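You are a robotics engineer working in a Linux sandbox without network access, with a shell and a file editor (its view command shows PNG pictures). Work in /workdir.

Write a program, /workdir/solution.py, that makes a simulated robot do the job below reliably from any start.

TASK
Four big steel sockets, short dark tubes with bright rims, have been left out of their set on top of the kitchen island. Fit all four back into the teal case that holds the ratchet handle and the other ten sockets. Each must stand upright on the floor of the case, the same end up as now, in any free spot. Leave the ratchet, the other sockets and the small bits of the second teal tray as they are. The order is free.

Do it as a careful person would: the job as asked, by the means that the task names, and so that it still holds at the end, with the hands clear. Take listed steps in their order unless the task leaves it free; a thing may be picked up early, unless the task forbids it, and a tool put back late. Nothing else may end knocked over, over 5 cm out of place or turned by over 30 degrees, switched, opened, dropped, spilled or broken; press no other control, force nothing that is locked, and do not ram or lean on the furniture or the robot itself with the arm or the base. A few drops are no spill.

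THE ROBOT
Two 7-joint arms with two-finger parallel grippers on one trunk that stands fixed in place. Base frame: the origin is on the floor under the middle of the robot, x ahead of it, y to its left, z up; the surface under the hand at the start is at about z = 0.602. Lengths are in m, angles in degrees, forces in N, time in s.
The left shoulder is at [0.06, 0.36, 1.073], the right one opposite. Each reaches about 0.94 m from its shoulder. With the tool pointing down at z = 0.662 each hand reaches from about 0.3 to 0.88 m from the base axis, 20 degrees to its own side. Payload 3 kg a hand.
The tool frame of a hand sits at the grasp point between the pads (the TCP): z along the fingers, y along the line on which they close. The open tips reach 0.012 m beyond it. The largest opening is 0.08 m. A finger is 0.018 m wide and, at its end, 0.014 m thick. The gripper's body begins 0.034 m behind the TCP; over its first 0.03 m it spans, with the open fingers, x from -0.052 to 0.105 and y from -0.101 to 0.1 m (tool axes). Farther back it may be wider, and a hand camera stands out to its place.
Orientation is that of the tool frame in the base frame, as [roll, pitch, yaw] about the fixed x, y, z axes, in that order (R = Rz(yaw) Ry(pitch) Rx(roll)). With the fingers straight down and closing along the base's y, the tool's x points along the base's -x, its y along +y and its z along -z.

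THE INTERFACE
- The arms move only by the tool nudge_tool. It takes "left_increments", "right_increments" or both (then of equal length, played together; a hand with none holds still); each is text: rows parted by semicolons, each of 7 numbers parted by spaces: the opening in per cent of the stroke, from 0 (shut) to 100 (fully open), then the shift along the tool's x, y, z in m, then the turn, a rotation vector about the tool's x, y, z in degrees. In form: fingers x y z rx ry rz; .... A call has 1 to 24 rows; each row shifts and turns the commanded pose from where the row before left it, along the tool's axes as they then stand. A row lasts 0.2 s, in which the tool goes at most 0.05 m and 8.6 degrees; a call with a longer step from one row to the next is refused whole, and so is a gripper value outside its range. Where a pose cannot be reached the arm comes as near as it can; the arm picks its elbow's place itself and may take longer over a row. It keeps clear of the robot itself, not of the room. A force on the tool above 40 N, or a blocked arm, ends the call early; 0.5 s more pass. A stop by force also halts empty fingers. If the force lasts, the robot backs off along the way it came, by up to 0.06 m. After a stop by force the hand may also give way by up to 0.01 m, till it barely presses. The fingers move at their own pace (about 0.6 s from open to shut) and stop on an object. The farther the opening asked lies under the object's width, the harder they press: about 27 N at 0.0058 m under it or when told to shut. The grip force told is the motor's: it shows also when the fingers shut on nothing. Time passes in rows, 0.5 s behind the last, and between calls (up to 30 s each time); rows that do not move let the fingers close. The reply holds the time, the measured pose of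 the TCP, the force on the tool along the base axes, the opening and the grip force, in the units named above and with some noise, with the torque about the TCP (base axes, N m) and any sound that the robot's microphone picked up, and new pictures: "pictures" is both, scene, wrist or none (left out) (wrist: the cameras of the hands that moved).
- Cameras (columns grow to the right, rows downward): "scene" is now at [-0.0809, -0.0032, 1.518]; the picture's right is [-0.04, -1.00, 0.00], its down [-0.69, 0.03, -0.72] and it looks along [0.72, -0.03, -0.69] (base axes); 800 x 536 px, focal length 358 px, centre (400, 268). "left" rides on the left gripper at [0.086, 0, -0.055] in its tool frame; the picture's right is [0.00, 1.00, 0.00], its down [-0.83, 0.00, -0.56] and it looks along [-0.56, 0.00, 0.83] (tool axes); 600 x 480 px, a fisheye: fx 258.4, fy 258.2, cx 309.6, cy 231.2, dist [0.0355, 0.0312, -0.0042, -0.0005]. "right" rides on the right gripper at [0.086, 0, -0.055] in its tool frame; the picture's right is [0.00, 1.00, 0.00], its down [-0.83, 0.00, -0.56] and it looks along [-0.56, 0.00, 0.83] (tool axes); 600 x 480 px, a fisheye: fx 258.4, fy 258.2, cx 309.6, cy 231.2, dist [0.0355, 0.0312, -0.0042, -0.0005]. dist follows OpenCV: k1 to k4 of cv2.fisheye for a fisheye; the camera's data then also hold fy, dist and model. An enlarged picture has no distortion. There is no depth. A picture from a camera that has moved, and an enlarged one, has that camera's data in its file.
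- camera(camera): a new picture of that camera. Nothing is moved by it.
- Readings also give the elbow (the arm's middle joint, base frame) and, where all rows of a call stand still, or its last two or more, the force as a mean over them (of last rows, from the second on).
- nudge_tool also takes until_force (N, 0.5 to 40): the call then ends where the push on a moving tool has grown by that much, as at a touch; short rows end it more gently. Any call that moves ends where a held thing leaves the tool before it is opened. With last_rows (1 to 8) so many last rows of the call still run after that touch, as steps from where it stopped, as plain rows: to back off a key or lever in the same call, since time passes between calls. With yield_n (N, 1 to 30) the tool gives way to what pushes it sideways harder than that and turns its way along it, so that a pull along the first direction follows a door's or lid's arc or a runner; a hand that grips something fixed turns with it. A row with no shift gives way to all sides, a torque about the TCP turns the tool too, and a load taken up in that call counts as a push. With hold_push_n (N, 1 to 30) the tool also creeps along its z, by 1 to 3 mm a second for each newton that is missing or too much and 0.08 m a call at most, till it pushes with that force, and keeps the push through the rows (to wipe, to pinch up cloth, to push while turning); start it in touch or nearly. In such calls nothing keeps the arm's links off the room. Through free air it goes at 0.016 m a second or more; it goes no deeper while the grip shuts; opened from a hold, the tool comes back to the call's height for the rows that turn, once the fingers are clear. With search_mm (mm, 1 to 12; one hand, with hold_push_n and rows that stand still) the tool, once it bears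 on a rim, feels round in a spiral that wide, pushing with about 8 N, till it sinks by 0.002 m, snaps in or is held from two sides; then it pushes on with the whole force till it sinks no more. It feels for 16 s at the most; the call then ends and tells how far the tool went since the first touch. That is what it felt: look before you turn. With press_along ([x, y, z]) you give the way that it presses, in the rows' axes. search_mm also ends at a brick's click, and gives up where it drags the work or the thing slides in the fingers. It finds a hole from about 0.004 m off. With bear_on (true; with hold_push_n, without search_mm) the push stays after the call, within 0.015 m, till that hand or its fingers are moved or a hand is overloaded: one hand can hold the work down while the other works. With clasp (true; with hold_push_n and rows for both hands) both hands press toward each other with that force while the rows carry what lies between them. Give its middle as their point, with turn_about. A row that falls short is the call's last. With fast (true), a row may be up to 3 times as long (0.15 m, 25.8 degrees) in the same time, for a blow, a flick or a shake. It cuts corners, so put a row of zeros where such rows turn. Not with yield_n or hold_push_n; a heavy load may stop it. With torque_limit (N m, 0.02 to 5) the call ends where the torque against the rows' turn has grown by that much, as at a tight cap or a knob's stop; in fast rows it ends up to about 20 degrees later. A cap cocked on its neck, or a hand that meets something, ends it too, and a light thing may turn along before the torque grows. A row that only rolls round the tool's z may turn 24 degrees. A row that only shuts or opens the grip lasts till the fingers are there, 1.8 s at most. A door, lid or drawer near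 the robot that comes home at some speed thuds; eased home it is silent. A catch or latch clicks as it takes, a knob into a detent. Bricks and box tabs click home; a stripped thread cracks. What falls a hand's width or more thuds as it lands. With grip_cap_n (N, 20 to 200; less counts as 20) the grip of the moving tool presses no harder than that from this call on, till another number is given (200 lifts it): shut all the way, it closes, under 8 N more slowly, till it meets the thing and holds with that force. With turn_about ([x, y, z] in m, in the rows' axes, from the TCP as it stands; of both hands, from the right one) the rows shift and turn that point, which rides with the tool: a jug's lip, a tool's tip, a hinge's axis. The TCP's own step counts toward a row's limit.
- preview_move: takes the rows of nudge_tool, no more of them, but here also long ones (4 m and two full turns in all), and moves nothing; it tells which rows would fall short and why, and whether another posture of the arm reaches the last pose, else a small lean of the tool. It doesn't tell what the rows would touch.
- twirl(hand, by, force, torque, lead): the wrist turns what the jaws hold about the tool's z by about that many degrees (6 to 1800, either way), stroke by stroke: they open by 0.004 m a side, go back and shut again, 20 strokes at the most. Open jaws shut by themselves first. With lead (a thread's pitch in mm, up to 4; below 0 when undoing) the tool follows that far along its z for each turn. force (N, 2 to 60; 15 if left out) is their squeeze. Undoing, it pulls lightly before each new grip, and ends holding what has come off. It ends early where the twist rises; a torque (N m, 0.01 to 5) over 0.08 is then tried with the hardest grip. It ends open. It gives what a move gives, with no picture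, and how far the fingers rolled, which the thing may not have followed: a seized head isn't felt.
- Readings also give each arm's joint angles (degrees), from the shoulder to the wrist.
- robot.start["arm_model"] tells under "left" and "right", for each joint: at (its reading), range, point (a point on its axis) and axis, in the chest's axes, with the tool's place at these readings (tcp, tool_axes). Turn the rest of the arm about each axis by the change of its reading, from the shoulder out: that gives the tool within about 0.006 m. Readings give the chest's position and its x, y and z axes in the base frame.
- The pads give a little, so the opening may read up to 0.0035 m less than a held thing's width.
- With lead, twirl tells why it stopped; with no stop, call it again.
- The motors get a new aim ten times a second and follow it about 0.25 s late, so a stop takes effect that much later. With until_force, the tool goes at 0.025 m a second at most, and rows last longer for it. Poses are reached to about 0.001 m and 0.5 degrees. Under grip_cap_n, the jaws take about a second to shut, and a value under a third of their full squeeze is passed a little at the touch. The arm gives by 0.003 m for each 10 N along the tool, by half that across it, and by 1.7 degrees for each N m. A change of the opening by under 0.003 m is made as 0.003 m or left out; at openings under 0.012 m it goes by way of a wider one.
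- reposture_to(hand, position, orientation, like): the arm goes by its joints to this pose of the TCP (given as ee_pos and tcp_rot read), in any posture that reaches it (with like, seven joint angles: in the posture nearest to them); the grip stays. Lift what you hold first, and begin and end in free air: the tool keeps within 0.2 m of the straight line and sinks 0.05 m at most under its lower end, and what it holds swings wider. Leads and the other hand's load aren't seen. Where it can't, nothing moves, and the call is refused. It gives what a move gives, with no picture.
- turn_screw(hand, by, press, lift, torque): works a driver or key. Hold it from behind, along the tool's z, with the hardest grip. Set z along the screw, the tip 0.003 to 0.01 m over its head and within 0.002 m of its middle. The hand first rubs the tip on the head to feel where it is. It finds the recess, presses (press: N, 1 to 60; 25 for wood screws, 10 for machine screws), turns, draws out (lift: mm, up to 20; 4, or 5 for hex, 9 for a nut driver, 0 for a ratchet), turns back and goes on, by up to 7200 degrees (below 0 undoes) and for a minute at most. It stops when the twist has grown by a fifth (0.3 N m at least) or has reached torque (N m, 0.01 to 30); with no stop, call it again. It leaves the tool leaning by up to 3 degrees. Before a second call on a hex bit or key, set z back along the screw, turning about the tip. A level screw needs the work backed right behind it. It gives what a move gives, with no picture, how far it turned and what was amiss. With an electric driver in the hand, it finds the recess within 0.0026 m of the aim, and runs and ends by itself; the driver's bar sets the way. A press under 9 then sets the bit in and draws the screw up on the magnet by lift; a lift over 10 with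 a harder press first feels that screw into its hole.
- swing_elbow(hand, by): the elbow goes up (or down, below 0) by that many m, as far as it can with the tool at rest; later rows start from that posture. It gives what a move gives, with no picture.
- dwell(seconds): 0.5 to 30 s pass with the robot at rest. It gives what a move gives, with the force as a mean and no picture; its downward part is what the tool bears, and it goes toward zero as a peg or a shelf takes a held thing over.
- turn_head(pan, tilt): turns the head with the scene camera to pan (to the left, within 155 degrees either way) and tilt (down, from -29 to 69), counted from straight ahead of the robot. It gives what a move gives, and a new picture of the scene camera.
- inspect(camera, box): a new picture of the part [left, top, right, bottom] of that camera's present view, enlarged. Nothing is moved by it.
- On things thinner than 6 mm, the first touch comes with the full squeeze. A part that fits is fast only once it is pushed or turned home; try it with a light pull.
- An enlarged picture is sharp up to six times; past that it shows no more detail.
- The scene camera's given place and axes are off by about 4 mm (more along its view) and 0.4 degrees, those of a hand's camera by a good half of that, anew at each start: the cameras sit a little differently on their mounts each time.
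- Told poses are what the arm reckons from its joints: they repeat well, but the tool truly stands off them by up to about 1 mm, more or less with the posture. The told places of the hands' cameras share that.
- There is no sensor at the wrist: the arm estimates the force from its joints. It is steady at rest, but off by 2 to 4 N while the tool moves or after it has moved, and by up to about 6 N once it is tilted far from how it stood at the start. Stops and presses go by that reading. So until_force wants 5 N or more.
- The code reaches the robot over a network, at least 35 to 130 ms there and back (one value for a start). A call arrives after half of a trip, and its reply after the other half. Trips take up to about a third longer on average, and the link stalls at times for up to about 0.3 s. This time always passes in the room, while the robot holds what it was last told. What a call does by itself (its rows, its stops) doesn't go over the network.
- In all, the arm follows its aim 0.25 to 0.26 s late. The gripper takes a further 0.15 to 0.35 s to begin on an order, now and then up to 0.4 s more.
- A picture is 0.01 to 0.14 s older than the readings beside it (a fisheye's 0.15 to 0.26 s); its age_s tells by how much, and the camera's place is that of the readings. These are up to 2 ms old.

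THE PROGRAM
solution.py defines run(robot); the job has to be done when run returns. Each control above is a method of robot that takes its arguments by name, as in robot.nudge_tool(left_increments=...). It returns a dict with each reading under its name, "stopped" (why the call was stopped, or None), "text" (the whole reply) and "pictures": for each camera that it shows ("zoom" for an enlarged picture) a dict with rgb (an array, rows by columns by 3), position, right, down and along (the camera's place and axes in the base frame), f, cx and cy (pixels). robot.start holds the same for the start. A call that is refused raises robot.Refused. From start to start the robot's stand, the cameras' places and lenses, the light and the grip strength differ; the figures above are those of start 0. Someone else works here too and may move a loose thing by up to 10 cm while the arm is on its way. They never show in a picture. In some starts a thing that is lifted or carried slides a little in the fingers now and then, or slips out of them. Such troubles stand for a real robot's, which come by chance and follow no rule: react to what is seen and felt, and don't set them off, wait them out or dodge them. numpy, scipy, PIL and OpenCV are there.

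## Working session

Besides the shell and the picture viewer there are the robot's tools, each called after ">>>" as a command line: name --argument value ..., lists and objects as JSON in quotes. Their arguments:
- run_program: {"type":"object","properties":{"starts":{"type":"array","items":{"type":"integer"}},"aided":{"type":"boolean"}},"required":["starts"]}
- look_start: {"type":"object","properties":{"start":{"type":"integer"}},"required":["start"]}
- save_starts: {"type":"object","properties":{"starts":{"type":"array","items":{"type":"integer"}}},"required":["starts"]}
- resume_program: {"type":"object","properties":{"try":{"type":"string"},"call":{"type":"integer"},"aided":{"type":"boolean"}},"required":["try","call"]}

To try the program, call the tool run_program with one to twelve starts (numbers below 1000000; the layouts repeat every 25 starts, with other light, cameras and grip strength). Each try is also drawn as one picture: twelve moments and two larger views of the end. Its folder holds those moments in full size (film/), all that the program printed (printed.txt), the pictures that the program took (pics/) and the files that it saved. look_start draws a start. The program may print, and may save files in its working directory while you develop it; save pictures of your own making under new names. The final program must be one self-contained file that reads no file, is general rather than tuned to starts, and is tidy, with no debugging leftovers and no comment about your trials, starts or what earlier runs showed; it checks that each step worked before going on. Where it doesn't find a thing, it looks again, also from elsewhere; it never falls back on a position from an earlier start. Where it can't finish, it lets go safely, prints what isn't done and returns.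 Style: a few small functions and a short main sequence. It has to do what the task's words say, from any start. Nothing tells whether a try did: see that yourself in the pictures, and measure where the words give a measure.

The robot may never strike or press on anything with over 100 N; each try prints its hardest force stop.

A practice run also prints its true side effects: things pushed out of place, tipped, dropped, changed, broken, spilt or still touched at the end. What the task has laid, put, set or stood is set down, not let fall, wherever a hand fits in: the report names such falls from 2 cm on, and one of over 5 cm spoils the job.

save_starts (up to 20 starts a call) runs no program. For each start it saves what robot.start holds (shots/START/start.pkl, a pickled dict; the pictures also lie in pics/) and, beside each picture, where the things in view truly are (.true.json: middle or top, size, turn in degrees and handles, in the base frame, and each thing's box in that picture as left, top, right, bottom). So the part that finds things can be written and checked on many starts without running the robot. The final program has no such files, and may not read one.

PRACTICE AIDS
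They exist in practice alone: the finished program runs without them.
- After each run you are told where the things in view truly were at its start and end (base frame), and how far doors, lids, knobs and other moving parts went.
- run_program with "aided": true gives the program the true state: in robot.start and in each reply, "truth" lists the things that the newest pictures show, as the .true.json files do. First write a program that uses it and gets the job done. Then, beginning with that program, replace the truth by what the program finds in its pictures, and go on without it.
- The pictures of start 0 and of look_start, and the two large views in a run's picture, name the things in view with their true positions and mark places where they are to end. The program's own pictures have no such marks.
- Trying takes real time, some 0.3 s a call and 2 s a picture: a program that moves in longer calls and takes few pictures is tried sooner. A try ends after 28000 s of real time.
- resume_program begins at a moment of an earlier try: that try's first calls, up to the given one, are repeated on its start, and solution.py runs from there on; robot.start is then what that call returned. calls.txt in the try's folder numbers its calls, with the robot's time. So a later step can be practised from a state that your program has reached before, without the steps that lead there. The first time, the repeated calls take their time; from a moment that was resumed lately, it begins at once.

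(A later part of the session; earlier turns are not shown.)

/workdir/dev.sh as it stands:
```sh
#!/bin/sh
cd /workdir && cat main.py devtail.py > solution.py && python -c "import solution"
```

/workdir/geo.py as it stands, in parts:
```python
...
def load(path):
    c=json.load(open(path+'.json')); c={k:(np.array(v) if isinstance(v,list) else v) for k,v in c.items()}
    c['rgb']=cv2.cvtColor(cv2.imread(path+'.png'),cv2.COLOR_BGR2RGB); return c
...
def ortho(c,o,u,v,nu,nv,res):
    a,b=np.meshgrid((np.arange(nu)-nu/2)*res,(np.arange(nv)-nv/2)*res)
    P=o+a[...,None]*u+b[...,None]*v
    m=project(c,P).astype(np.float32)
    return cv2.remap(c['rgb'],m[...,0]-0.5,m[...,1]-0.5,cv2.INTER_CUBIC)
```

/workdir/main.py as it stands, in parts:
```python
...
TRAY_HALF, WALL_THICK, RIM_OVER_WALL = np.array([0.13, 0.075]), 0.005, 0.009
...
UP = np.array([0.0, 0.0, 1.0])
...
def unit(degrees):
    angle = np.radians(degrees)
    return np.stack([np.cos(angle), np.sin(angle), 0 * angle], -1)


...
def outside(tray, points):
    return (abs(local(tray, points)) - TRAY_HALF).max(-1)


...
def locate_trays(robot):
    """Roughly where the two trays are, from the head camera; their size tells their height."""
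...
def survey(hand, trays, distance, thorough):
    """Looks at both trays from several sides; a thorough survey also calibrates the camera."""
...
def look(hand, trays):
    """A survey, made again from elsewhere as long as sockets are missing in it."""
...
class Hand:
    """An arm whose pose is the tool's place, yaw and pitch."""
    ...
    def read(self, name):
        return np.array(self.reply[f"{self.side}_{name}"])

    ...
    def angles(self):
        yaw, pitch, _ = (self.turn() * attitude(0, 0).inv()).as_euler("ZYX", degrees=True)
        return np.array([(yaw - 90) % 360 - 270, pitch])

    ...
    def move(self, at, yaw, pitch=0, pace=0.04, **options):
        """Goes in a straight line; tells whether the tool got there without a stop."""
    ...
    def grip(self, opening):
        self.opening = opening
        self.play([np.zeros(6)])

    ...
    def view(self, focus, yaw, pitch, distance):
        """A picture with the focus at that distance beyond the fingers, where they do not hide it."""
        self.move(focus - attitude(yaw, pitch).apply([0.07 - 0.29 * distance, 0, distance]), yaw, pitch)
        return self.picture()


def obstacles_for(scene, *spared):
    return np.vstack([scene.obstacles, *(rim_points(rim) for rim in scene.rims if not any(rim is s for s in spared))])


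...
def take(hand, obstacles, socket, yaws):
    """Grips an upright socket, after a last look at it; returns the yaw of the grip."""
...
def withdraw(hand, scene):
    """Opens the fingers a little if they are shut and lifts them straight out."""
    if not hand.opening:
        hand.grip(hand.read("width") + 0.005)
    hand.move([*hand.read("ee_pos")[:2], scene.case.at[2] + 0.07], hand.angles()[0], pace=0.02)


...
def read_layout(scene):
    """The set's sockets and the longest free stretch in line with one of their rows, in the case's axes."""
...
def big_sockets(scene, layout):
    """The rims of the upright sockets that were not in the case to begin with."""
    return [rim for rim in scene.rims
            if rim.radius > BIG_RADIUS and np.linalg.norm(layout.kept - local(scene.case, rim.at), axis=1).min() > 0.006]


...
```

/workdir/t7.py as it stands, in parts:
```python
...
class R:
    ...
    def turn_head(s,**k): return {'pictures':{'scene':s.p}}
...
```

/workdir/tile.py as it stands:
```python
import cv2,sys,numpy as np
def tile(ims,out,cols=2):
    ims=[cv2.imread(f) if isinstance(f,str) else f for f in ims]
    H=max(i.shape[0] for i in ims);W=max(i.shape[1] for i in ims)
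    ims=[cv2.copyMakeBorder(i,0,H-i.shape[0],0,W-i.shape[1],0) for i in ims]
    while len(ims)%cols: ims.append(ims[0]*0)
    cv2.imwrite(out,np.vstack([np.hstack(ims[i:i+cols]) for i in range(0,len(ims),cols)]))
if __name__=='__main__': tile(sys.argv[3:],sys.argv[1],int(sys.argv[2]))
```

View /workdir/a.png

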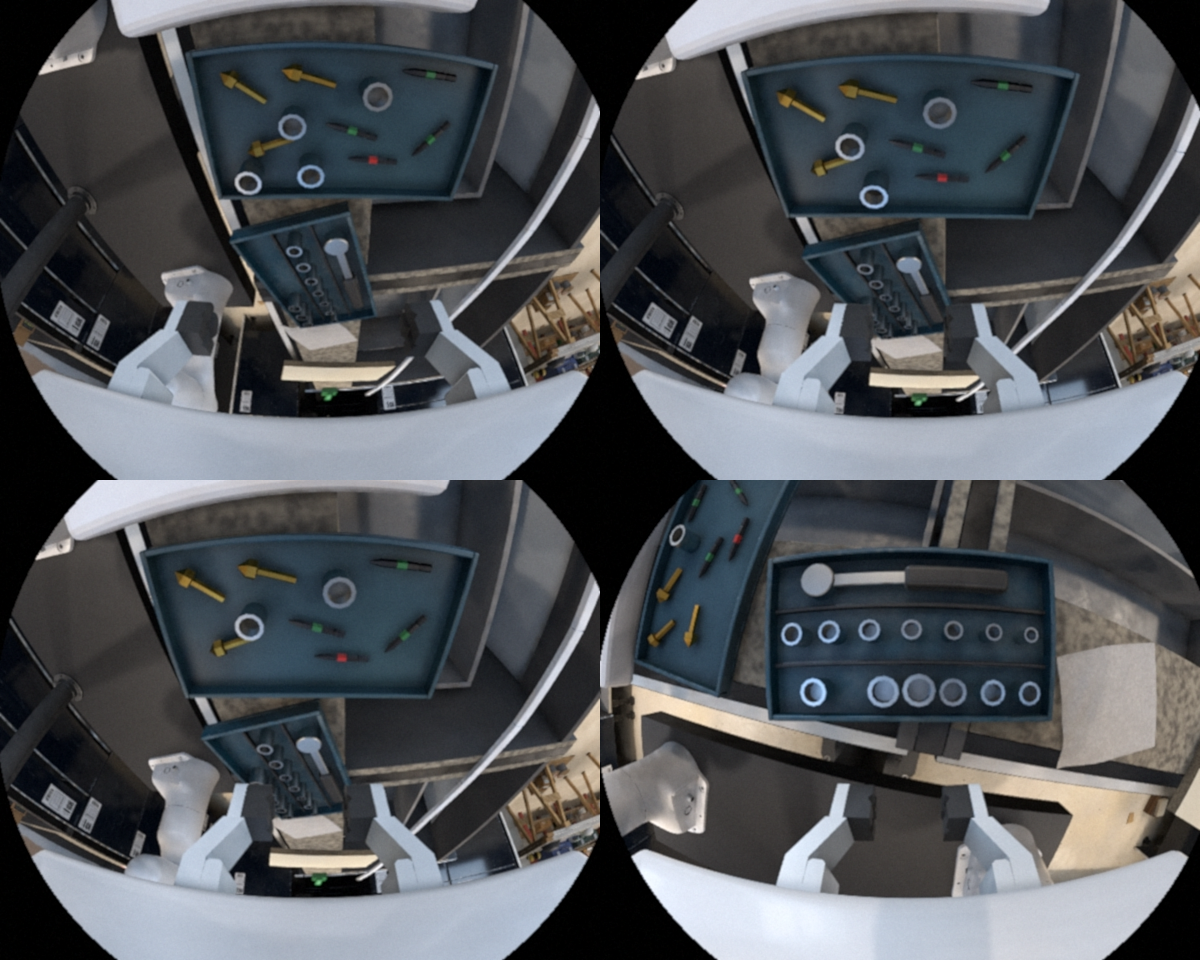

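>>> run_program --starts '[117,112,111]'

```text
start 117: the program ran to its end; ended at 246 s after 145 calls; force stops 0; side effects: none; picture: runs/009_start117/film.png
truly, at the start (base frame, m): nineteen mm socket middle [0.3, 0.1, 0.935], turned 90.0 degrees; inside of the socket set case top [0.35, -0.097, 0.922], turned 102.0 degrees; eighteen mm socket middle [0.36, 0.1, 0.935], turned 90.0 degrees; seventeen mm socket middle [0.42, 0.17, 0.935], turned 90.0 degrees; sixteen mm socket middle [0.35, 0.15, 0.935], turned 90.0 degrees; white packing foam block middle [0.37, 0.378, 0.942]; white trim strip middle [0.605, -0.184, 0.922], turned 90.0 degrees; ratchet handle middle [0.396, -0.082, 0.931], turned 102.0 degrees; star driver bit middle [0.471, 0.185, 0.926], turned 174.0 degrees; countersink middle [0.368, 0.186, 0.93], turned 156.0 degrees; countersink middle [0.312, 0.186, 0.93], turned 134.0 degrees; eight mm socket middle [0.357, -0.13, 0.935], turned 102.0 degrees; seven mm socket middle [0.364, -0.163, 0.935], turned 102.0 degrees; nine mm socket middle [0.35, -0.098, 0.935], turned 102.0 degrees; six mm socket middle [0.371, -0.195, 0.935], turned 102.0 degrees; star driver bit middle [0.401, 0.133, 0.926], turned 159.0 degrees
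truly, at the end (base frame, m): nineteen mm socket middle [0.304, -0.113, 0.935], turned 18.0 degrees; inside of the socket set case top [0.35, -0.097, 0.922], turned 102.0 degrees; eighteen mm socket middle [0.297, -0.085, 0.935], turned 41.0 degrees; seventeen mm socket middle [0.283, -0.015, 0.935], turned 52.0 degrees; sixteen mm socket middle [0.291, -0.058, 0.935], turned 78.0 degrees; star driver bit middle [0.401, 0.133, 0.926], turned 159.0 degrees; bit tray middle [0.395, 0.138, 0.927], turned 174.0 degrees; countersink middle [0.368, 0.186, 0.93], turned 156.0 degrees; cross driver bit middle [0.422, 0.1, 0.926], turned 172.0 degrees; countersink middle [0.325, 0.128, 0.93], turned -173.0 degrees; star driver bit middle [0.48, 0.121, 0.926], turned -134.0 degrees; countersink middle [0.312, 0.186, 0.93], turned 134.0 degrees; star driver bit middle [0.471, 0.185, 0.926], turned 174.0 degrees; twelve mm socket middle [0.33, -0.001, 0.935], turned 102.0 degrees; eleven mm socket middle [0.336, -0.034, 0.935], turned 102.0 degrees; ten mm socket middle [0.343, -0.066, 0.935], turned 102.0 degrees
36 14 [116, 241, -51, -1] [121, 247, -124, -1] [125, 190, -50, -1] [131, 203, 8, 0]
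69 14 [117, 241, -50, -1] [120, 247, -123, -2] [126, 190, -50, -1] [131, 50, 49, 0]
98 14 [116, 241, -51, 0] [120, 246, -124, -1] [126, 190, -50, 0] [132, -6, 49, 0]
127 14 [116, 242, -51, -1] [120, 247, -123, -2] [126, 66, 48, 0] [131, -6, 48, 0]
157 14 [116, 241, -51, 0] [120, 247, -123, -1] [126, 23, 50, 0] [131, -6, 48, 0]
187 14 [117, 80, 49, 0] [120, 247, -123, -1] [127, 23, 50, 0] [131, -6, 48, 0]
214 14 [116, 50, 50, 0] [120, 247, -123, -2] [127, 22, 50, 0] [131, -6, 48, 0]
246 14 [116, 50, 50, 0] [123, 94, 49, 0] [127, 23, 50, 0] [132, -6, 48, 0]

start 112: the program ran to its end; ended at 240 s after 145 calls; force stops 0; side effects: none; picture: runs/009_start112/film.png
truly, at the start (base frame, m): nineteen mm socket middle [0.35, 0.1, 0.935], turned 90.0 degrees; inside of the socket set case top [0.4, -0.097, 0.922], turned 102.0 degrees; eighteen mm socket middle [0.41, 0.1, 0.935], turned 90.0 degrees; seventeen mm socket middle [0.47, 0.17, 0.935], turned 90.0 degrees; sixteen mm socket middle [0.4, 0.15, 0.935], turned 90.0 degrees; white packing foam block middle [0.42, 0.378, 0.942]; countersink middle [0.418, 0.186, 0.93], turned 156.0 degrees; countersink middle [0.362, 0.186, 0.93], turned 134.0 degrees; star driver bit middle [0.521, 0.185, 0.926], turned 174.0 degrees; bit tray middle [0.445, 0.138, 0.927], turned 174.0 degrees; star driver bit middle [0.451, 0.133, 0.926], turned 159.0 degrees; countersink middle [0.375, 0.128, 0.93], turned -173.0 degrees; cross driver bit middle [0.472, 0.1, 0.926], turned 172.0 degrees; star driver bit middle [0.53, 0.121, 0.926], turned -134.0 degrees; white trim strip middle [0.655, -0.184, 0.922], turned 90.0 degrees; ratchet handle middle [0.446, -0.082, 0.931], turned 102.0 degrees
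truly, at the end (base frame, m): nineteen mm socket middle [0.354, -0.113, 0.935], turned 42.0 degrees; inside of the socket set case top [0.4, -0.097, 0.922], turned 102.0 degrees; eighteen mm socket middle [0.349, -0.086, 0.935], turned 32.0 degrees; seventeen mm socket middle [0.334, -0.017, 0.935], turned 53.0 degrees; sixteen mm socket middle [0.343, -0.059, 0.935], turned 107.0 degrees; star driver bit middle [0.451, 0.133, 0.926], turned 159.0 degrees; bit tray middle [0.445, 0.138, 0.927], turned 174.0 degrees; countersink middle [0.418, 0.186, 0.93], turned 156.0 degrees; cross driver bit middle [0.472, 0.1, 0.926], turned 172.0 degrees; countersink middle [0.375, 0.128, 0.93], turned -173.0 degrees; star driver bit middle [0.53, 0.121, 0.926], turned -134.0 degrees; countersink middle [0.362, 0.186, 0.93], turned 134.0 degrees; star driver bit middle [0.521, 0.185, 0.926], turned 174.0 degrees; twelve mm socket middle [0.38, -0.001, 0.935], turned 102.0 degrees; eleven mm socket middle [0.387, -0.034, 0.935], turned 102.0 degrees; ten mm socket middle [0.393, -0.066, 0.935], turned 102.0 degrees
34 14 [116, 242, -51, 0] [122, 247, -124, 0] [126, 191, -50, 0] [131, 203, 8, 0]
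67 14 [117, 241, -50, 0] [120, 247, -123, -1] [126, 190, -50, -1] [131, 51, 49, 0]
95 14 [117, 242, -50, 0] [120, 247, -123, -1] [126, 191, -50, 0] [131, -7, 49, 0]
124 14 [117, 242, -51, 1] [120, 247, -123, 0] [127, 66, 48, 0] [132, -6, 50, 0]
152 14 [117, 242, -50, 0] [120, 247, -123, 0] [127, 22, 48, 0] [132, -7, 49, 0]
183 14 [118, 80, 49, 0] [120, 247, -123, 0] [127, 22, 49, 0] [132, -6, 49, 0]
209 14 [116, 49, 48, 0] [120, 247, -124, -1] [127, 22, 48, 0] [131, -6, 49, 0]
240 14 [115, 46, 48, 0] [123, 90, 49, -2] [125, 19, 48, 0] [130, -8, 48, 0]

start 111: the program ran to its end; ended at 244 s after 145 calls; force stops 0; side effects: none; picture: runs/009_start111/film.png
truly, at the start (base frame, m): nineteen mm socket middle [0.45, 0.05, 0.935], turned 90.0 degrees; inside of the socket set case top [0.5, -0.147, 0.922], turned 102.0 degrees; eighteen mm socket middle [0.51, 0.05, 0.935], turned 90.0 degrees; seventeen mm socket middle [0.57, 0.12, 0.935], turned 90.0 degrees; sixteen mm socket middle [0.5, 0.1, 0.935], turned 90.0 degrees; white packing foam block middle [0.52, 0.328, 0.942]; star driver bit middle [0.621, 0.135, 0.926], turned 174.0 degrees; countersink middle [0.518, 0.136, 0.93], turned 156.0 degrees; six mm socket middle [0.521, -0.245, 0.935], turned 102.0 degrees; seven mm socket middle [0.514, -0.213, 0.935], turned 102.0 degrees; thirteen mm socket middle [0.473, -0.255, 0.935], turned 102.0 degrees; eight mm socket middle [0.507, -0.18, 0.935], turned 102.0 degrees; fourteen mm socket middle [0.466, -0.223, 0.935], turned 102.0 degrees; star driver bit middle [0.551, 0.083, 0.926], turned 159.0 degrees; bit tray middle [0.545, 0.088, 0.927], turned 174.0 degrees; fifteen mm socket middle [0.459, -0.191, 0.935], turned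 102.0 degrees
truly, at the end (base frame, m): nineteen mm socket middle [0.454, -0.163, 0.935], turned 25.0 degrees; inside of the socket set case top [0.5, -0.147, 0.922], turned 102.0 degrees; eighteen mm socket middle [0.448, -0.135, 0.935], turned 37.0 degrees; seventeen mm socket middle [0.434, -0.067, 0.935], turned 52.0 degrees; sixteen mm socket middle [0.442, -0.108, 0.935], turned 102.0 degrees; star driver bit middle [0.551, 0.083, 0.926], turned 159.0 degrees; bit tray middle [0.545, 0.088, 0.927], turned 174.0 degrees; countersink middle [0.518, 0.136, 0.93], turned 156.0 degrees; cross driver bit middle [0.572, 0.05, 0.926], turned 172.0 degrees; countersink middle [0.475, 0.078, 0.93], turned -173.0 degrees; star driver bit middle [0.63, 0.071, 0.926], turned -134.0 degrees; countersink middle [0.462, 0.136, 0.93], turned 134.0 degrees; star driver bit middle [0.621, 0.135, 0.926], turned 174.0 degrees; twelve mm socket middle [0.48, -0.051, 0.935], turned 102.0 degrees; eleven mm socket middle [0.487, -0.083, 0.935], turned 102.0 degrees; ten mm socket middle [0.493, -0.116, 0.935], turned 102.0 degrees
34 14 [117, 242, -51, 0] [122, 247, -124, 0] [127, 191, -51, 0] [132, 203, 8, 0]
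67 14 [117, 242, -50, 0] [120, 247, -123, -1] [127, 191, -50, -1] [132, 50, 50, 0]
96 14 [118, 242, -50, 0] [120, 247, -123, 0] [127, 191, -50, 0] [132, -7, 49, 0]
126 14 [117, 242, -51, 0] [120, 247, -123, 0] [128, 66, 50, 0] [132, -6, 49, 0]
154 14 [118, 242, -50, 1] [120, 247, -123, 1] [128, 22, 49, 0] [133, -6, 49, 0]
185 14 [118, 80, 49, 0] [121, 247, -123, 0] [128, 22, 49, 0] [132, -6, 49, 0]
213 14 [118, 50, 49, 0] [120, 247, -123, 1] [128, 22, 49, 0] [132, -7, 49, 0]
244 14 [118, 50, 49, 0] [125, 92, 49, 0] [128, 22, 49, 0] [132, -6, 49, 0]
```

```bash
cd /workdir && python - <<'E'
import glob,numpy as np,geo,cv2
from tile import tile
ims=[]
for k in ('021','043','066','087','109','130','150','170'):
    c=geo.load(f'runs/008_start112/pics/{k}_left')
    ims.append(geo.ortho(c,np.array([0.385,0.135,0.928]),np.array([1.,0,0]),np.array([0,-1.,0]),400,400,0.0003)[...,::-1].copy())
    cv2.putText(ims[-1],k,(5,20),0,0.7,(255,255,255),2)
for k in ('026','071','114','155'):
    c=geo.load(f'runs/008_start112/pics/{k}_left');print(k,c['position'].round(3),np.degrees(np.arctan2(c['along'][1],c['along'][0])).round())
    ims.append(cv2.resize(c['rgb'][:400,100:500,::-1],(400,400)))
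tile(ims,'a.png',4)
E
sed -n 23,48p runs/009_start112/log.txt; sed -n '/^12[0-9]/p;/^13[0-9]/p' runs/009_start112/log.txt
```

```text
026 [0.394 0.175 1.05 ] -121.0
071 [0.446 0.179 1.049] -114.0
114 [0.486 0.151 1.05 ] 180.0
155 [0.525 0.237 1.049] -130.0
23 46.7 nudge 1 uf  [0.3501, 0.1007, 0.944] [-180, 0, 60] 0.0328 [-1, 1, 1] 
24 47.8 nudge 1   [0.3503, 0.1006, 0.944] [-180, 0, 60] 0.0252 [0, 2, 1] 
25 48.8 nudge 2   [0.35, 0.1007, 0.9708] [180, 0, 60] 0.0252 [0, 1, -1] 
26 51.5 nudge 11   [0.3429, -0.0569, 0.9705] [-180, 0, 12] 0.0252 [-1, 3, 0] 
27 53.5 nudge 1 uf  [0.3424, -0.0566, 0.9438] [180, 0, 12] 0.0252 [-1, 1, 0] stopped in row 1 (left hand): the force on the tool changed by as much as was asked; the c
28 54.7 nudge 1   [0.3424, -0.0566, 0.9438] [180, 0, 12] 0.0302 [-1, 1, 1] 
29 56.1 nudge 4   [0.3421, -0.0567, 1.0094] [180, 0, 12] 0.0302 [-2, 0, -1] 
30 57.2 nudge 3   [0.4007, -0.0961, 1.0917] [180, 10, 12] 0.0302 [-2, 2, 1] 
31 58.0 nudge 1  PIC [0.4007, -0.0961, 1.0913] [180, 10, 12] 0.0302 [-2, 2, 1] 
32 59.8 nudge 6   [0.3153, -0.115, 1.0642] [180, -25, 12] 0.0302 [-2, 1, 0] 
33 60.5 nudge 1  PIC [0.3154, -0.1151, 1.0644] [180, -25, 12] 0.0302 [-1, 1, 0] 
34 63.3 nudge 11   [0.4367, 0.0512, 1.0653] [180, -25, 84] 0.0302 [0, -2, 1] 
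35 64.1 nudge 1  PIC [0.4366, 0.051, 1.0652] [180, -25, 84] 0.0302 [0, -2, 1] 
36 65.9 nudge 6   [0.4446, 0.1363, 1.0915] [180, 10, 85] 0.0302 [-1, 0, 1] 
37 66.6 nudge 1  PIC [0.4446, 0.1366, 1.0916] [180, 10, 85] 0.0302 [-2, 0, 1] 
38 73.0 nudge 6   [0.3407, -0.0557, 0.9962] [180, 0, 102] 0.0331 [0, 2, 0] 
39 73.7 nudge 1  PIC [0.341, -0.0557, 0.9966] [-180, 0, 102] 0.0331 [0, 1, 0] 
40 74.5 nudge 1   [0.3422, -0.0568, 0.9665] [180, 0, 102] 0.0331 [0, 2, 0] 
41 75.7 nudge 1 uf  [0.3426, -0.0571, 0.9538] [180, 0, 102] 0.0331 [-1, 1, 0] 
42 76.7 nudge 1   [0.3426, -0.0571, 0.9536] [180, 0, 102] 0.025 [-1, 1, -1] 
43 77.8 nudge 1   [0.3426, -0.0571, 0.9567] [-180, 0, 102] 0.025 [0, 2, 0] 
44 79.1 nudge 4   [0.3547, -0.1137, 0.957] [180, 0, 102] 0.025 [-1, 2, 0] 
45 80.2 nudge 1 uf  [0.3546, -0.1133, 0.9534] [180, 0, 102] 0.025 [0, 2, 1] stopped in row 1 (left hand): the force on the tool changed by as much as was asked; the c
46 81.3 nudge 1   [0.3547, -0.1132, 0.9534] [180, 0, 102] 0.03 [0, 1, 1] 
47 82.5 nudge 3   [0.3551, -0.1127, 1.0098] [-180, 0, 102] 0.03 [0, 2, -1] 
48 85.6 nudge 13   [0.4006, -0.0959, 1.0927] [-180, 10, 12] 0.03 [-1, 0, -1] 
120 200.2 nudge 13   [0.4012, -0.0965, 1.0914] [180, 10, 12] 0.0278 [0, 1, 0] 
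121 200.9 nudge 1  PIC [0.4008, -0.0966, 1.0915] [180, 10, 12] 0.0278 [1, 3, 0] 
122 202.4 nudge 5   [0.3161, -0.1142, 1.0632] [180, -25, 12] 0.0278 [-1, 1, 0] 
123 203.2 nudge 1  PIC [0.3158, -0.1147, 1.0633] [180, -25, 12] 0.0278 [-1, 1, 1] 
124 206.0 nudge 11   [0.4355, 0.0515, 1.0636] [-180, -25, 85] 0.0278 [0, 1, 1] 
125 206.7 nudge 1  PIC [0.4357, 0.052, 1.0632] [-180, -25, 85] 0.0278 [0, 1, 1] 
126 208.6 nudge 6   [0.4445, 0.1389, 1.0909] [180, 10, 84] 0.0278 [0, 2, 0] 
127 209.4 nudge 1  PIC [0.4446, 0.1385, 1.091] [180, 10, 84] 0.0278 [-1, 2, -1] 
128 215.6 nudge 6   [0.4702, 0.1712, 0.9945] [-180, 0, 50] 0.0308 [0, 1, -1] 
129 216.3 nudge 1  PIC [0.4701, 0.1712, 0.9948] [-180, 0, 50] 0.0308 [0, 1, -1] 
130 217.2 nudge 1   [0.4702, 0.1703, 0.9661] [180, 0, 50] 0.0308 [0, 2, 1] 
131 218.6 nudge 1 uf  [0.4703, 0.1708, 0.9426] [180, 0, 50] 0.0308 [1, 0, 0] 
132 219.8 nudge 1   [0.4702, 0.1708, 0.9426] [180, 0, 50] 0.0237 [1, 0, 0] 
133 220.7 nudge 2   [0.4706, 0.1707, 0.9714] [-180, 0, 50] 0.0237 [0, 2, -2] 
134 224.5 nudge 16   [0.3335, -0.0163, 0.9689] [-180, 0, 12] 0.0237 [-1, 2, -2] 
135 226.5 nudge 1 uf  [0.3342, -0.0169, 0.9425] [180, 0, 12] 0.0235 [1, 1, 0] stopped in row 1 (left hand): the force on the tool changed by as much as was asked; the c
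136 227.7 nudge 1   [0.3341, -0.0164, 0.9425] [180, 0, 12] 0.0276 [1, 2, 1] 
137 229.0 nudge 4   [0.3339, -0.016, 1.0101] [-180, 0, 12] 0.0276 [0, 2, 0] 
138 230.4 nudge 4   [0.4006, -0.0966, 1.0915] [-180, 10, 12] 0.0276 [0, 2, 0] 
139 231.2 nudge 1  PIC [0.4, -0.097, 1.0916] [-180, 10, 12] 0.0276 [-1, 2, 0] 
```

View /workdir/a.png

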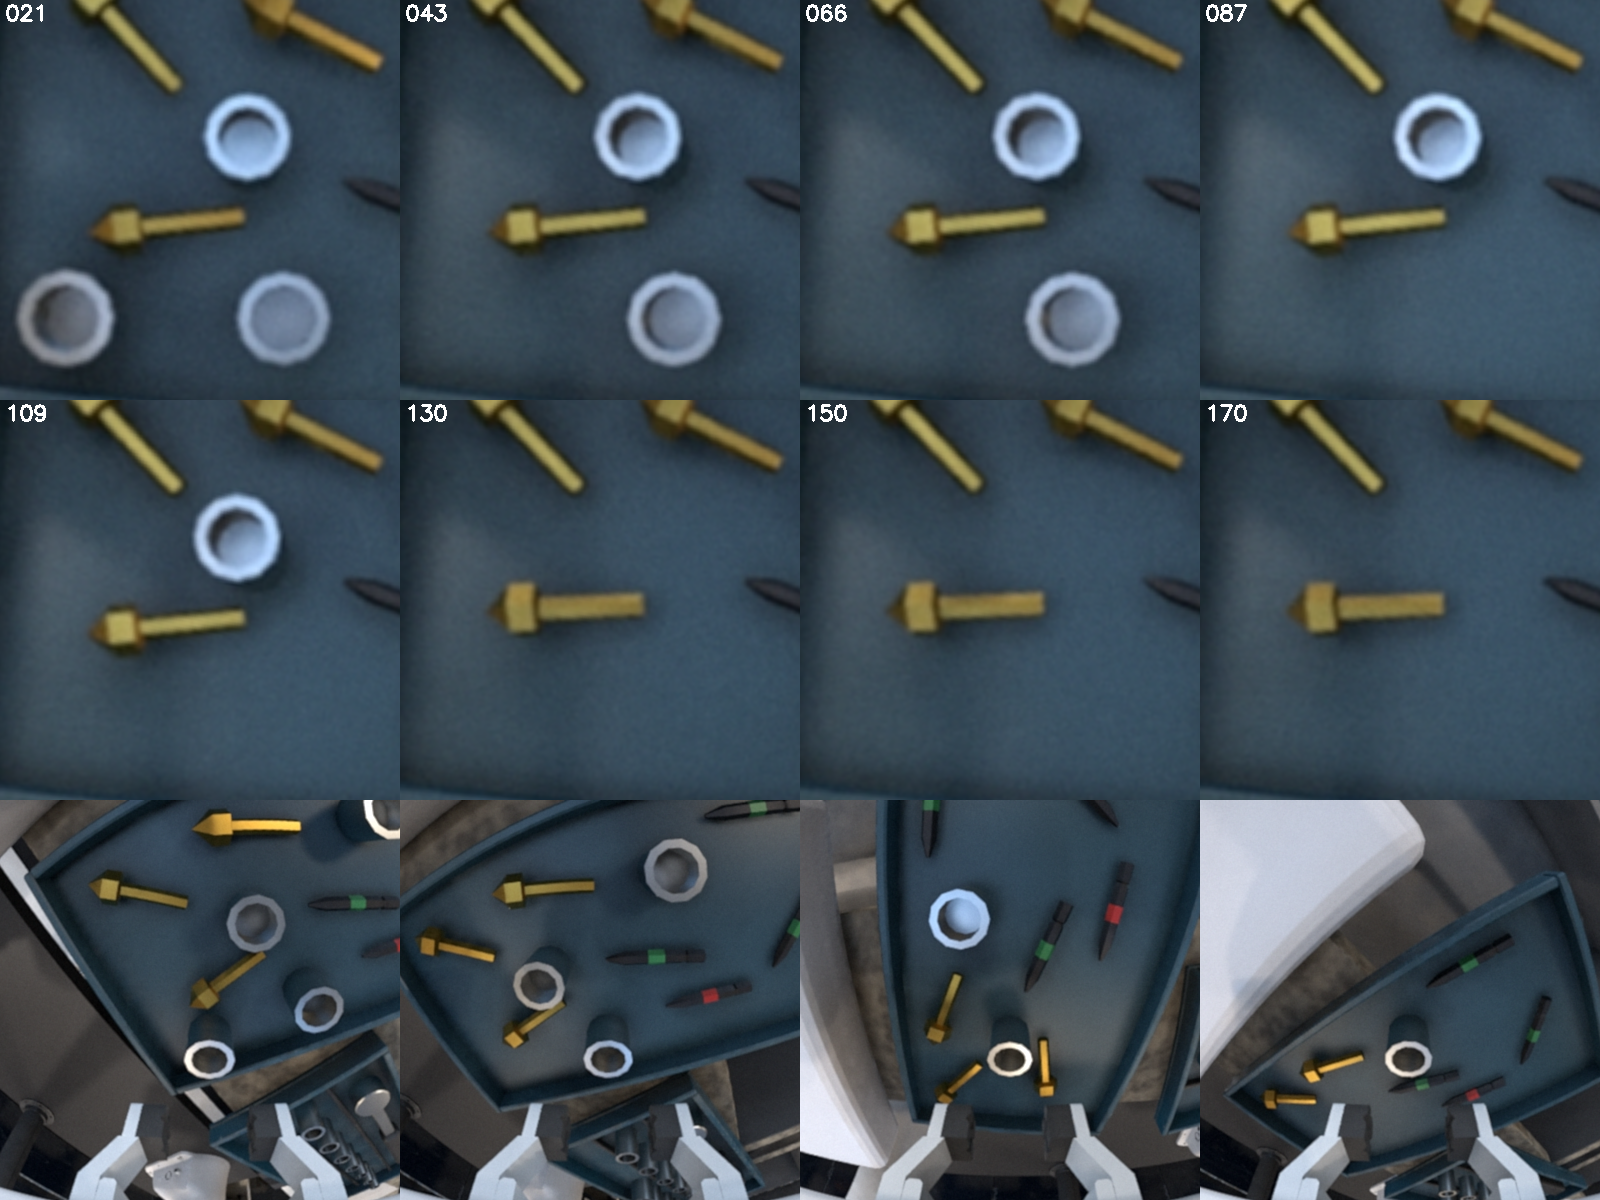

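```bash
cd /workdir && python - <<'E'
import numpy as np
def t(f): return np.array([float(l.split()[1]) for l in open(f)])
a,b=t('runs/008_start117/calls.txt'),t('runs/009_start117/calls.txt')
L=open('runs/009_start117/log.txt').read().split('\n')
for i,(x,y) in enumerate(zip(np.diff(a),np.diff(b))):
    if abs(x-y)>0.35: print(round(x,1),round(y,1),L[i+1][:110])
E
python - <<'E'
import glob,json,numpy as np
A=sorted(glob.glob('/workdir/runs/008_start117/pics/*_left.json'));B=sorted(glob.glob('/workdir/runs/009_start117/pics/*_left.json'))
for f,g in zip(A,B):
    d=np.array(json.load(open(f))['position'])-json.load(open(g))['position']
    if np.linalg.norm(d)>0.004: print(f[-13:],d.round(3))
E
grep -c stopped runs/009*/log.txt; head -22 runs/009_start117/log.txt
```

```text
7.1 6.4 4 11.9 nudge 10   [0.4372, 0.0271, 1.2553] [180, -20, -180] 0.0801 [-1, 1, 1] 
0.7 1.5 5 13.4 nudge 1  PIC [0.4361, 0.0259, 1.2553] [180, -20, -180] 0.0801 [-2, 0, 2] 
1.6 2.3 12 26.2 nudge 5   [0.328, -0.0878, 1.1126] [180, 10, 15] 0.0801 [0, 0, 1] 
0.7 1.5 13 27.7 nudge 1  PIC [0.3279, -0.0877, 1.1126] [180, 10, 15] 0.0801 [0, 0, 1] 
11.2 9.6 20 45.7 nudge 4   [0.2985, 0.099, 0.9966] [-180, 0, 85] 0.0332 [1, 0, 1] 
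6.5 7.1 74 134.1 nudge 6   [0.2879, -0.0412, 0.9956] [180, 0, 102] 0.0319 [0, 0, 1] 
7.5 6.5 92 163.3 nudge 9   [0.3486, 0.1498, 0.996] [-180, 0, 25] 0.0286 [0, 0, 1] 
6.1 5.6 110 192.2 nudge 6   [0.2848, -0.0294, 0.996] [-180, 0, 102] 0.0308 [-1, 1, 2] 
6.0 7.1 128 221.3 nudge 6   [0.4187, 0.1701, 0.993] [-180, 0, 50] 0.0315 [0, -1, 0] 
071_left.json [-0.007  0.003 -0.   ]
114_left.json [ 0.008 -0.036  0.   ]
runs/009_start111/log.txt:7
runs/009_start112/log.txt:7
runs/009_start117/log.txt:7
1 3.2 nudge 1   [0.4338, 0.3309, 1.2102] [180, 0, 180] 0.0801 [0, 1, -1] 
2 4.3 nudge 3   [0.4496, 0.42, 1.2206] [-180, 0, 180] 0.0801 [1, 0, 0] 
3 5.5 turn_ 1  PIC [0.45, 0.4199, 1.2194] [180, 0, 180] 0.0801 [0, 0, 0] 
4 11.9 nudge 10   [0.4372, 0.0271, 1.2553] [180, -20, -180] 0.0801 [-1, 1, 1] 
5 13.4 nudge 1  PIC [0.4361, 0.0259, 1.2553] [180, -20, -180] 0.0801 [-2, 0, 2] 
6 15.0 nudge 5   [0.3456, 0.0261, 1.1299] [-180, 10, -180] 0.0801 [0, -1, 0] 
7 15.8 nudge 1  PIC [0.3446, 0.0259, 1.1309] [-180, 10, -180] 0.0801 [0, 0, -1] 
8 19.2 nudge 14   [0.3489, -0.0378, 1.1592] [-180, -15, 90] 0.0801 [1, 0, 0] 
9 20.0 nudge 1  PIC [0.3489, -0.0379, 1.1592] [-180, -15, 90] 0.0801 [1, 0, 0] 
10 23.1 nudge 13   [0.2711, 0.0266, 1.1319] [180, -20, 0] 0.0801 [0, 0, -1] 
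11 23.9 nudge 1  PIC [0.2706, 0.0262, 1.1321] [-180, -20, 0] 0.0801 [1, 0, -1] 
12 26.2 nudge 5   [0.328, -0.0878, 1.1126] [180, 10, 15] 0.0801 [0, 0, 1] 
13 27.7 nudge 1  PIC [0.3279, -0.0877, 1.1126] [180, 10, 15] 0.0801 [0, 0, 1] 
14 29.4 nudge 5   [0.2431, -0.111, 1.0852] [180, -25, 15] 0.0801 [1, -1, -1] 
15 30.2 nudge 1  PIC [0.2432, -0.111, 1.0851] [180, -25, 15] 0.0801 [1, -1, -1] 
16 32.8 nudge 10   [0.3614, 0.0528, 1.0856] [-180, -25, 84] 0.0801 [-2, 0, 0] 
17 33.5 nudge 1  PIC [0.3617, 0.0532, 1.0855] [-180, -25, 84] 0.0801 [-1, 0, 0] 
18 35.3 nudge 6   [0.3691, 0.1386, 1.1122] [180, 10, 84] 0.0801 [-1, 0, 0] 
19 36.1 nudge 1  PIC [0.369, 0.1394, 1.1124] [180, 10, 84] 0.0801 [-1, 1, 0] 
20 45.7 nudge 4   [0.2985, 0.099, 0.9966] [-180, 0, 85] 0.0332 [1, 0, 1] 
21 46.6 nudge 1  PIC [0.2986, 0.0993, 0.9964] [-180, 0, 85] 0.0332 [1, 0, 1] 
22 47.4 nudge 1   [0.2992, 0.0998, 0.9666] [180, 0, 85] 0.0332 [0, 1, 1] 
```

```bash
cd /workdir && cat shots/0/pics/*scene*.true.json 2>/dev/null | python -c "
import json,sys
t=json.load(sys.stdin);t=t['things'] if isinstance(t,dict) else t
for x in t:
    if 'socket' not in x['name'] and 'bit' not in x['name']: print({k:v for k,v in x.items() if k!='box'})
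" || ls shots/0 shots/0/pics
cat > exp1.py <<'E'


def run(robot):
    hand, other = Hand(robot, "left"), Hand(robot, "right")
    other.move([0.35, -0.55, 1.22], 0)
    hand.opening = 0.03
    hand.move([0.5, 0.05, 1.42], -90)
    r = robot.turn_head(pan=5, tilt=3)
    print(hand.read("ee_pos"), hand.angles())
    robot.inspect(camera="scene", box=[280, 180, 520, 380])
    hand.move([0.5, 0.05, 1.42], 0)
    robot.inspect(camera="scene", box=[280, 180, 520, 380])
    hand.move([0.45, 0.3, 1.15], 0)
    for at, yaw, pitches in (([0.42, 0.205], -90, (-15, -20, -25, -30, -35)), ([0.42, 0.55], -90, (30, 35, 40, 45, 50, 55))):
        hand.move([*at, 1.08], yaw)
        for pitch in pitches:
            ok = hand.move([*at, 1.01], yaw, pitch)
            hand.move([*at, 0.954], yaw, pitch, pace=0.003, until_force=6)
            print(pitch, ok, round((hand.read("ee_pos")[2] - 0.967) * 1e3, 1), hand.reply["stopped"] is not None, hand.read("contact_force"), hand.read("torque"))
            hand.move([*at, 1.02], yaw, pitch)
        hand.move([*at, 1.1], yaw)
E
cat main.py exp1.py > solution.py
```

```text
{'name': 'white trim strip', 'centre': [0.655, -0.184, 0.922], 'size': [1.889, 0.212, 0.01], 'yaw': 90.0, 'tilt': 0, 'foot_top_z': [0.917, 0.927]}
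{'name': 'white packing foam block', 'centre': [0.42, 0.378, 0.942], 'corners': [[0.292, 0.253, 0.939], [0.534, 0.24, 0.945], [0.548, 0.503, 0.945], [0.305, 0.516, 0.945]], 'top_z': 0.967}
{'name': 'ratchet handle', 'centre': [0.446, -0.082, 0.931], 'size': [0.18, 0.03, 0.018], 'yaw': 102.0, 'tilt': 0, 'foot_top_z': [0.922, 0.94]}
{'name': 'countersink', 'centre': [0.418, 0.186, 0.93], 'size': [0.046, 0.017, 0.017], 'yaw': 156.0, 'tilt': 0, 'foot_top_z': [0.922, 0.939]}
```

>>> run_program --starts '[0]' --aided true

```text
start 0: the program ran to its end; ended at 88 s after 44 calls; force stops 0; side effects: none; picture: runs/010_start0/film.png
truly, at the start (base frame, m): nineteen mm socket middle [0.35, 0.1, 0.935], turned 90.0 degrees; inside of the socket set case top [0.4, -0.097, 0.922], turned 102.0 degrees; eighteen mm socket middle [0.41, 0.1, 0.935], turned 90.0 degrees; seventeen mm socket middle [0.47, 0.17, 0.935], turned 90.0 degrees; sixteen mm socket middle [0.4, 0.15, 0.935], turned 90.0 degrees; white trim strip middle [0.655, -0.184, 0.922], turned 90.0 degrees; white packing foam block middle [0.42, 0.378, 0.942]; ratchet handle middle [0.446, -0.082, 0.931], turned 102.0 degrees; star driver bit middle [0.521, 0.185, 0.926], turned 174.0 degrees; seven mm socket middle [0.414, -0.163, 0.935], turned 102.0 degrees; eight mm socket middle [0.407, -0.13, 0.935], turned 102.0 degrees; six mm socket middle [0.421, -0.195, 0.935], turned 102.0 degrees; countersink middle [0.418, 0.186, 0.93], turned 156.0 degrees; nine mm socket middle [0.4, -0.098, 0.935], turned 102.0 degrees; ten mm socket middle [0.393, -0.066, 0.935], turned 102.0 degrees; socket set case middle [0.4, -0.097, 0.928], turned 102.0 degrees
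truly, at the end (base frame, m): nineteen mm socket middle [0.35, 0.1, 0.935], turned 90.0 degrees; inside of the socket set case top [0.4, -0.097, 0.922], turned 102.0 degrees; eighteen mm socket middle [0.41, 0.1, 0.935], turned 90.0 degrees; seventeen mm socket middle [0.499, 0.159, 0.935], turned 92.0 degrees; sixteen mm socket middle [0.4, 0.15, 0.935], turned 90.0 degrees; cup hinge middle [0.436, 0.588, 0.926], turned 86.0 degrees; cup hinge middle [0.36, 0.578, 0.926], turned 94.0 degrees; white packing foam block middle [0.42, 0.378, 0.942]; cream panel offcut middle [0.415, -0.629, 0.926], turned 76.0 degrees; white rag middle [0.387, -0.33, 0.918], its own corners [[0.473, -0.376, 0.918], [0.414, -0.239, 0.92], [0.302, -0.284, 0.907], [0.354, -0.422, 0.918]], 100% lying open; countersink middle [0.418, 0.186, 0.93], turned 156.0 degrees; countersink middle [0.362, 0.186, 0.93], turned 134.0 degrees; star driver bit middle [0.521, 0.185, 0.926], turned 174.0 degrees; thirteen mm socket middle [0.373, -0.205, 0.935], turned 102.0 degrees; bit tray middle [0.445, 0.138, 0.927], turned 174.0 degrees
truly, parts that move: east island top drawer slides from 0 (shut) to 400 (open) mm: 0 at the start, 0 to 0 on the way, 0 at the end
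[0.5002 0.05   1.4208] [-90.    0.1]
-15 True -12.4 False [1.3 0.8 1.7] [-0.15  0.05 -0.06]
-20 True -13.9 False [ 1.4 -0.1  3.1] [0.04 0.17 0.1 ]
-25 True -7.6 True [ 0.8 -0.1  4.1] [ 0.05  0.08 -0.01]
-30 True -0.4 True [1.2 0.2 5.5] [0.26 0.28 0.19]
-35 True 11.1 True [ 2.6 -0.6  3.9] [ 0.09  0.23 -0.01]
30 True -12.2 False [ 0.5  1.  -0.9] [-0.11  0.06  0.02]
35 True -9.1 True [-0.5  2.   1.5] [-0.41  0.02  0.18]
40 True -3.1 True [-1.2  4.4  2.1] [-0.46  0.03 -0.01]
45 True 3.1 True [0.8 3.7 1.1] [-0.33 -0.08  0.23]
50 True 8.7 True [-0.6  3.7  1.4] [-0.33  0.05  0.11]
55 True 15.1 True [-0.8  3.8  1.4] [-0.23 -0.16  0.06]
```

```bash
cd /workdir && ./dev.sh; ls runs/010_start0/pics; python - <<'E'
import glob
from tile import tile
tile(sorted(glob.glob('/workdir/runs/010_start0/pics/*zoom*.png')),'/workdir/a.png',2)
E
```

```text
000_left.json
000_left.png
000_right.json
000_right.png
000_scene.json
000_scene.png
004_scene.json
004_scene.png
005_zoom.json
005_zoom.png
007_zoom.json
007_zoom.png
```

View /workdir/a.png

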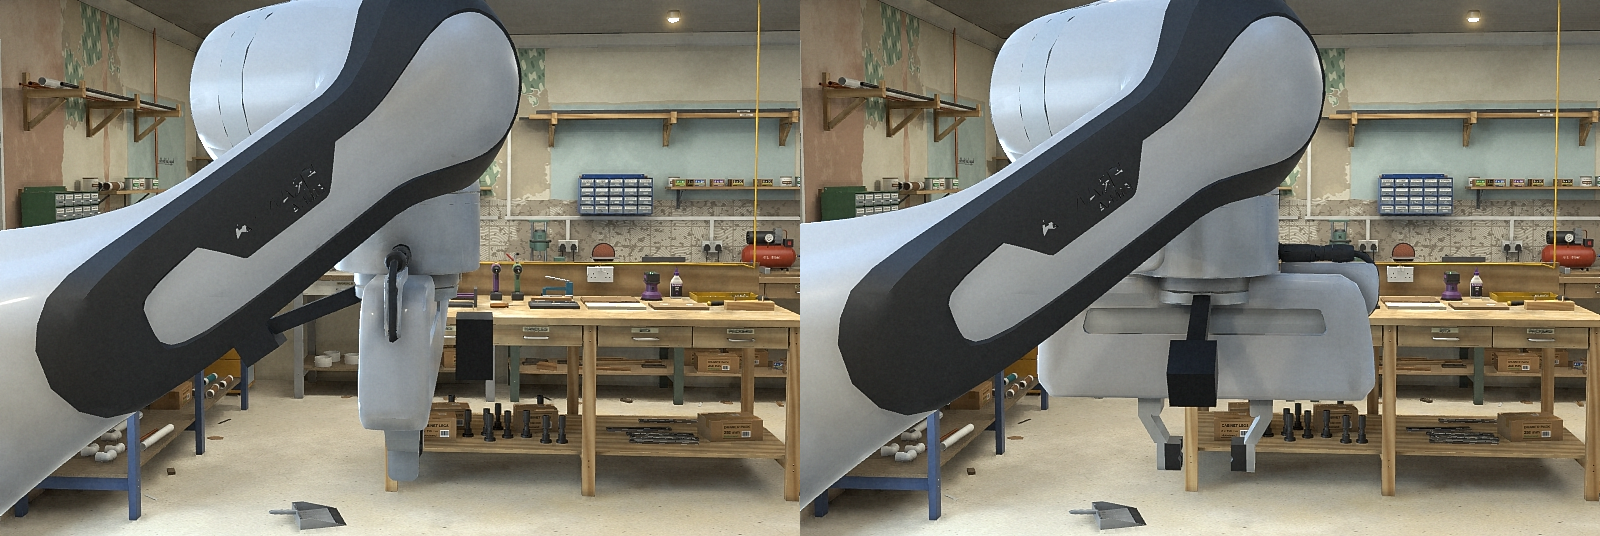

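```bash
cd /workdir && cat > exp2.py <<'E'


def run(robot):
    import pickle
    def truth(r):
        t = r["truth"]
        return {x["name"]: x for x in (t["things"] if isinstance(t, dict) else t)}
    hand, other = Hand(robot, "left"), Hand(robot, "right")
    other.move([0.35, -0.55, 1.22], 0)
    hand.move([0.45, 0.42, 1.22], 0)
    shots = []
    plain = hand.picture
    def picture():
        p = plain()
        shots.append((p, truth(hand.reply)))
        return p
    hand.picture = picture
    scene = look(hand, locate_trays(robot))
    layout = read_layout(scene)
    rng = np.random.default_rng(int(abs(robot.start["left_ee_pos"][1]) * 1e4) + int(robot.start["pictures"]["scene"]["rgb"].sum()))
    case, data = scene.case, []
    spot = case.at + RIM_OVER_WALL * UP + layout.offset * unit(case.turn + 90) + 0.06 * unit(case.turn)
    for socket in sorted(big_sockets(scene, layout), key=lambda s: -s.radius):
        name = min((n for n in shots[-1][1] if "teen mm" in n), key=lambda n: np.linalg.norm(shots[-1][1][n]["centre"] - socket.at), default=None)
        now = [s for s in scene.rims if np.linalg.norm(s.at - socket.at) < 0.06 and abs(s.radius - socket.radius) < 0.0004 and outside(case, s.at) > 0]
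        if not now:
            continue
        socket = min(now, key=lambda s: np.linalg.norm(s.at - socket.at))
        try:
            yaw = take(hand, obstacles_for(scene, socket), socket, range(-120, -60, 5))
        except Setback as e:
            print(e); withdraw(hand, scene); continue
        start = hand.read("ee_pos")
        name = min((n for n in shots[-1][1] if "teen mm" in n), key=lambda n: np.linalg.norm(shots[-1][1][n]["centre"] - socket.at))
        path = np.linspace(socket.at, spot, 100)
        edge = np.minimum(abs(outside(case, path) + 0.002), abs(outside(scene.tray, path) + 0.002))
        k = rng.choice(np.flatnonzero(edge < 0.011))
        hand.move(start + 0.027 * UP, yaw)
        hand.move(start + 0.027 * UP + path[k] - socket.at, yaw - 30, pace=0.015)
        hand.grip(hand.read("width") + 0.008)
        withdraw(hand, scene)
        shots.clear()
        scene = survey(hand, scene[:2], 0.15, False) or scene
        wide = list(shots)
        t = next((tr[name] for _, tr in wide if name in tr), None)
        print(name[:9], round(float(outside(case, path[k])) * 1e3), round(float(outside(scene.tray, path[k])) * 1e3), t and (np.round((t["centre"] - path[k])[:2] * 1e3), t["centre"][2], t["tilt"], t["yaw"]))
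        if t and t["tilt"] > 3:
            shots.clear()
            focus = np.array(t["centre"]) + [*rng.normal(0, 0.004, 2), 0]
            for y in (-225, -135, -45, 45):
                hand.view(focus, y, -15, 0.1)
            hand.view(focus, 0, 20, 0.12)
            data.append(dict(name=name, truth=t, wide=wide, close=list(shots), scene=[tuple(scene.case), tuple(scene.tray), [tuple(r) for r in scene.rims], scene.obstacles]))
    pickle.dump(data, open("fallen.pkl", "wb"))
E
cat main.py exp2.py > solution.py
```

```text
(no output)
```

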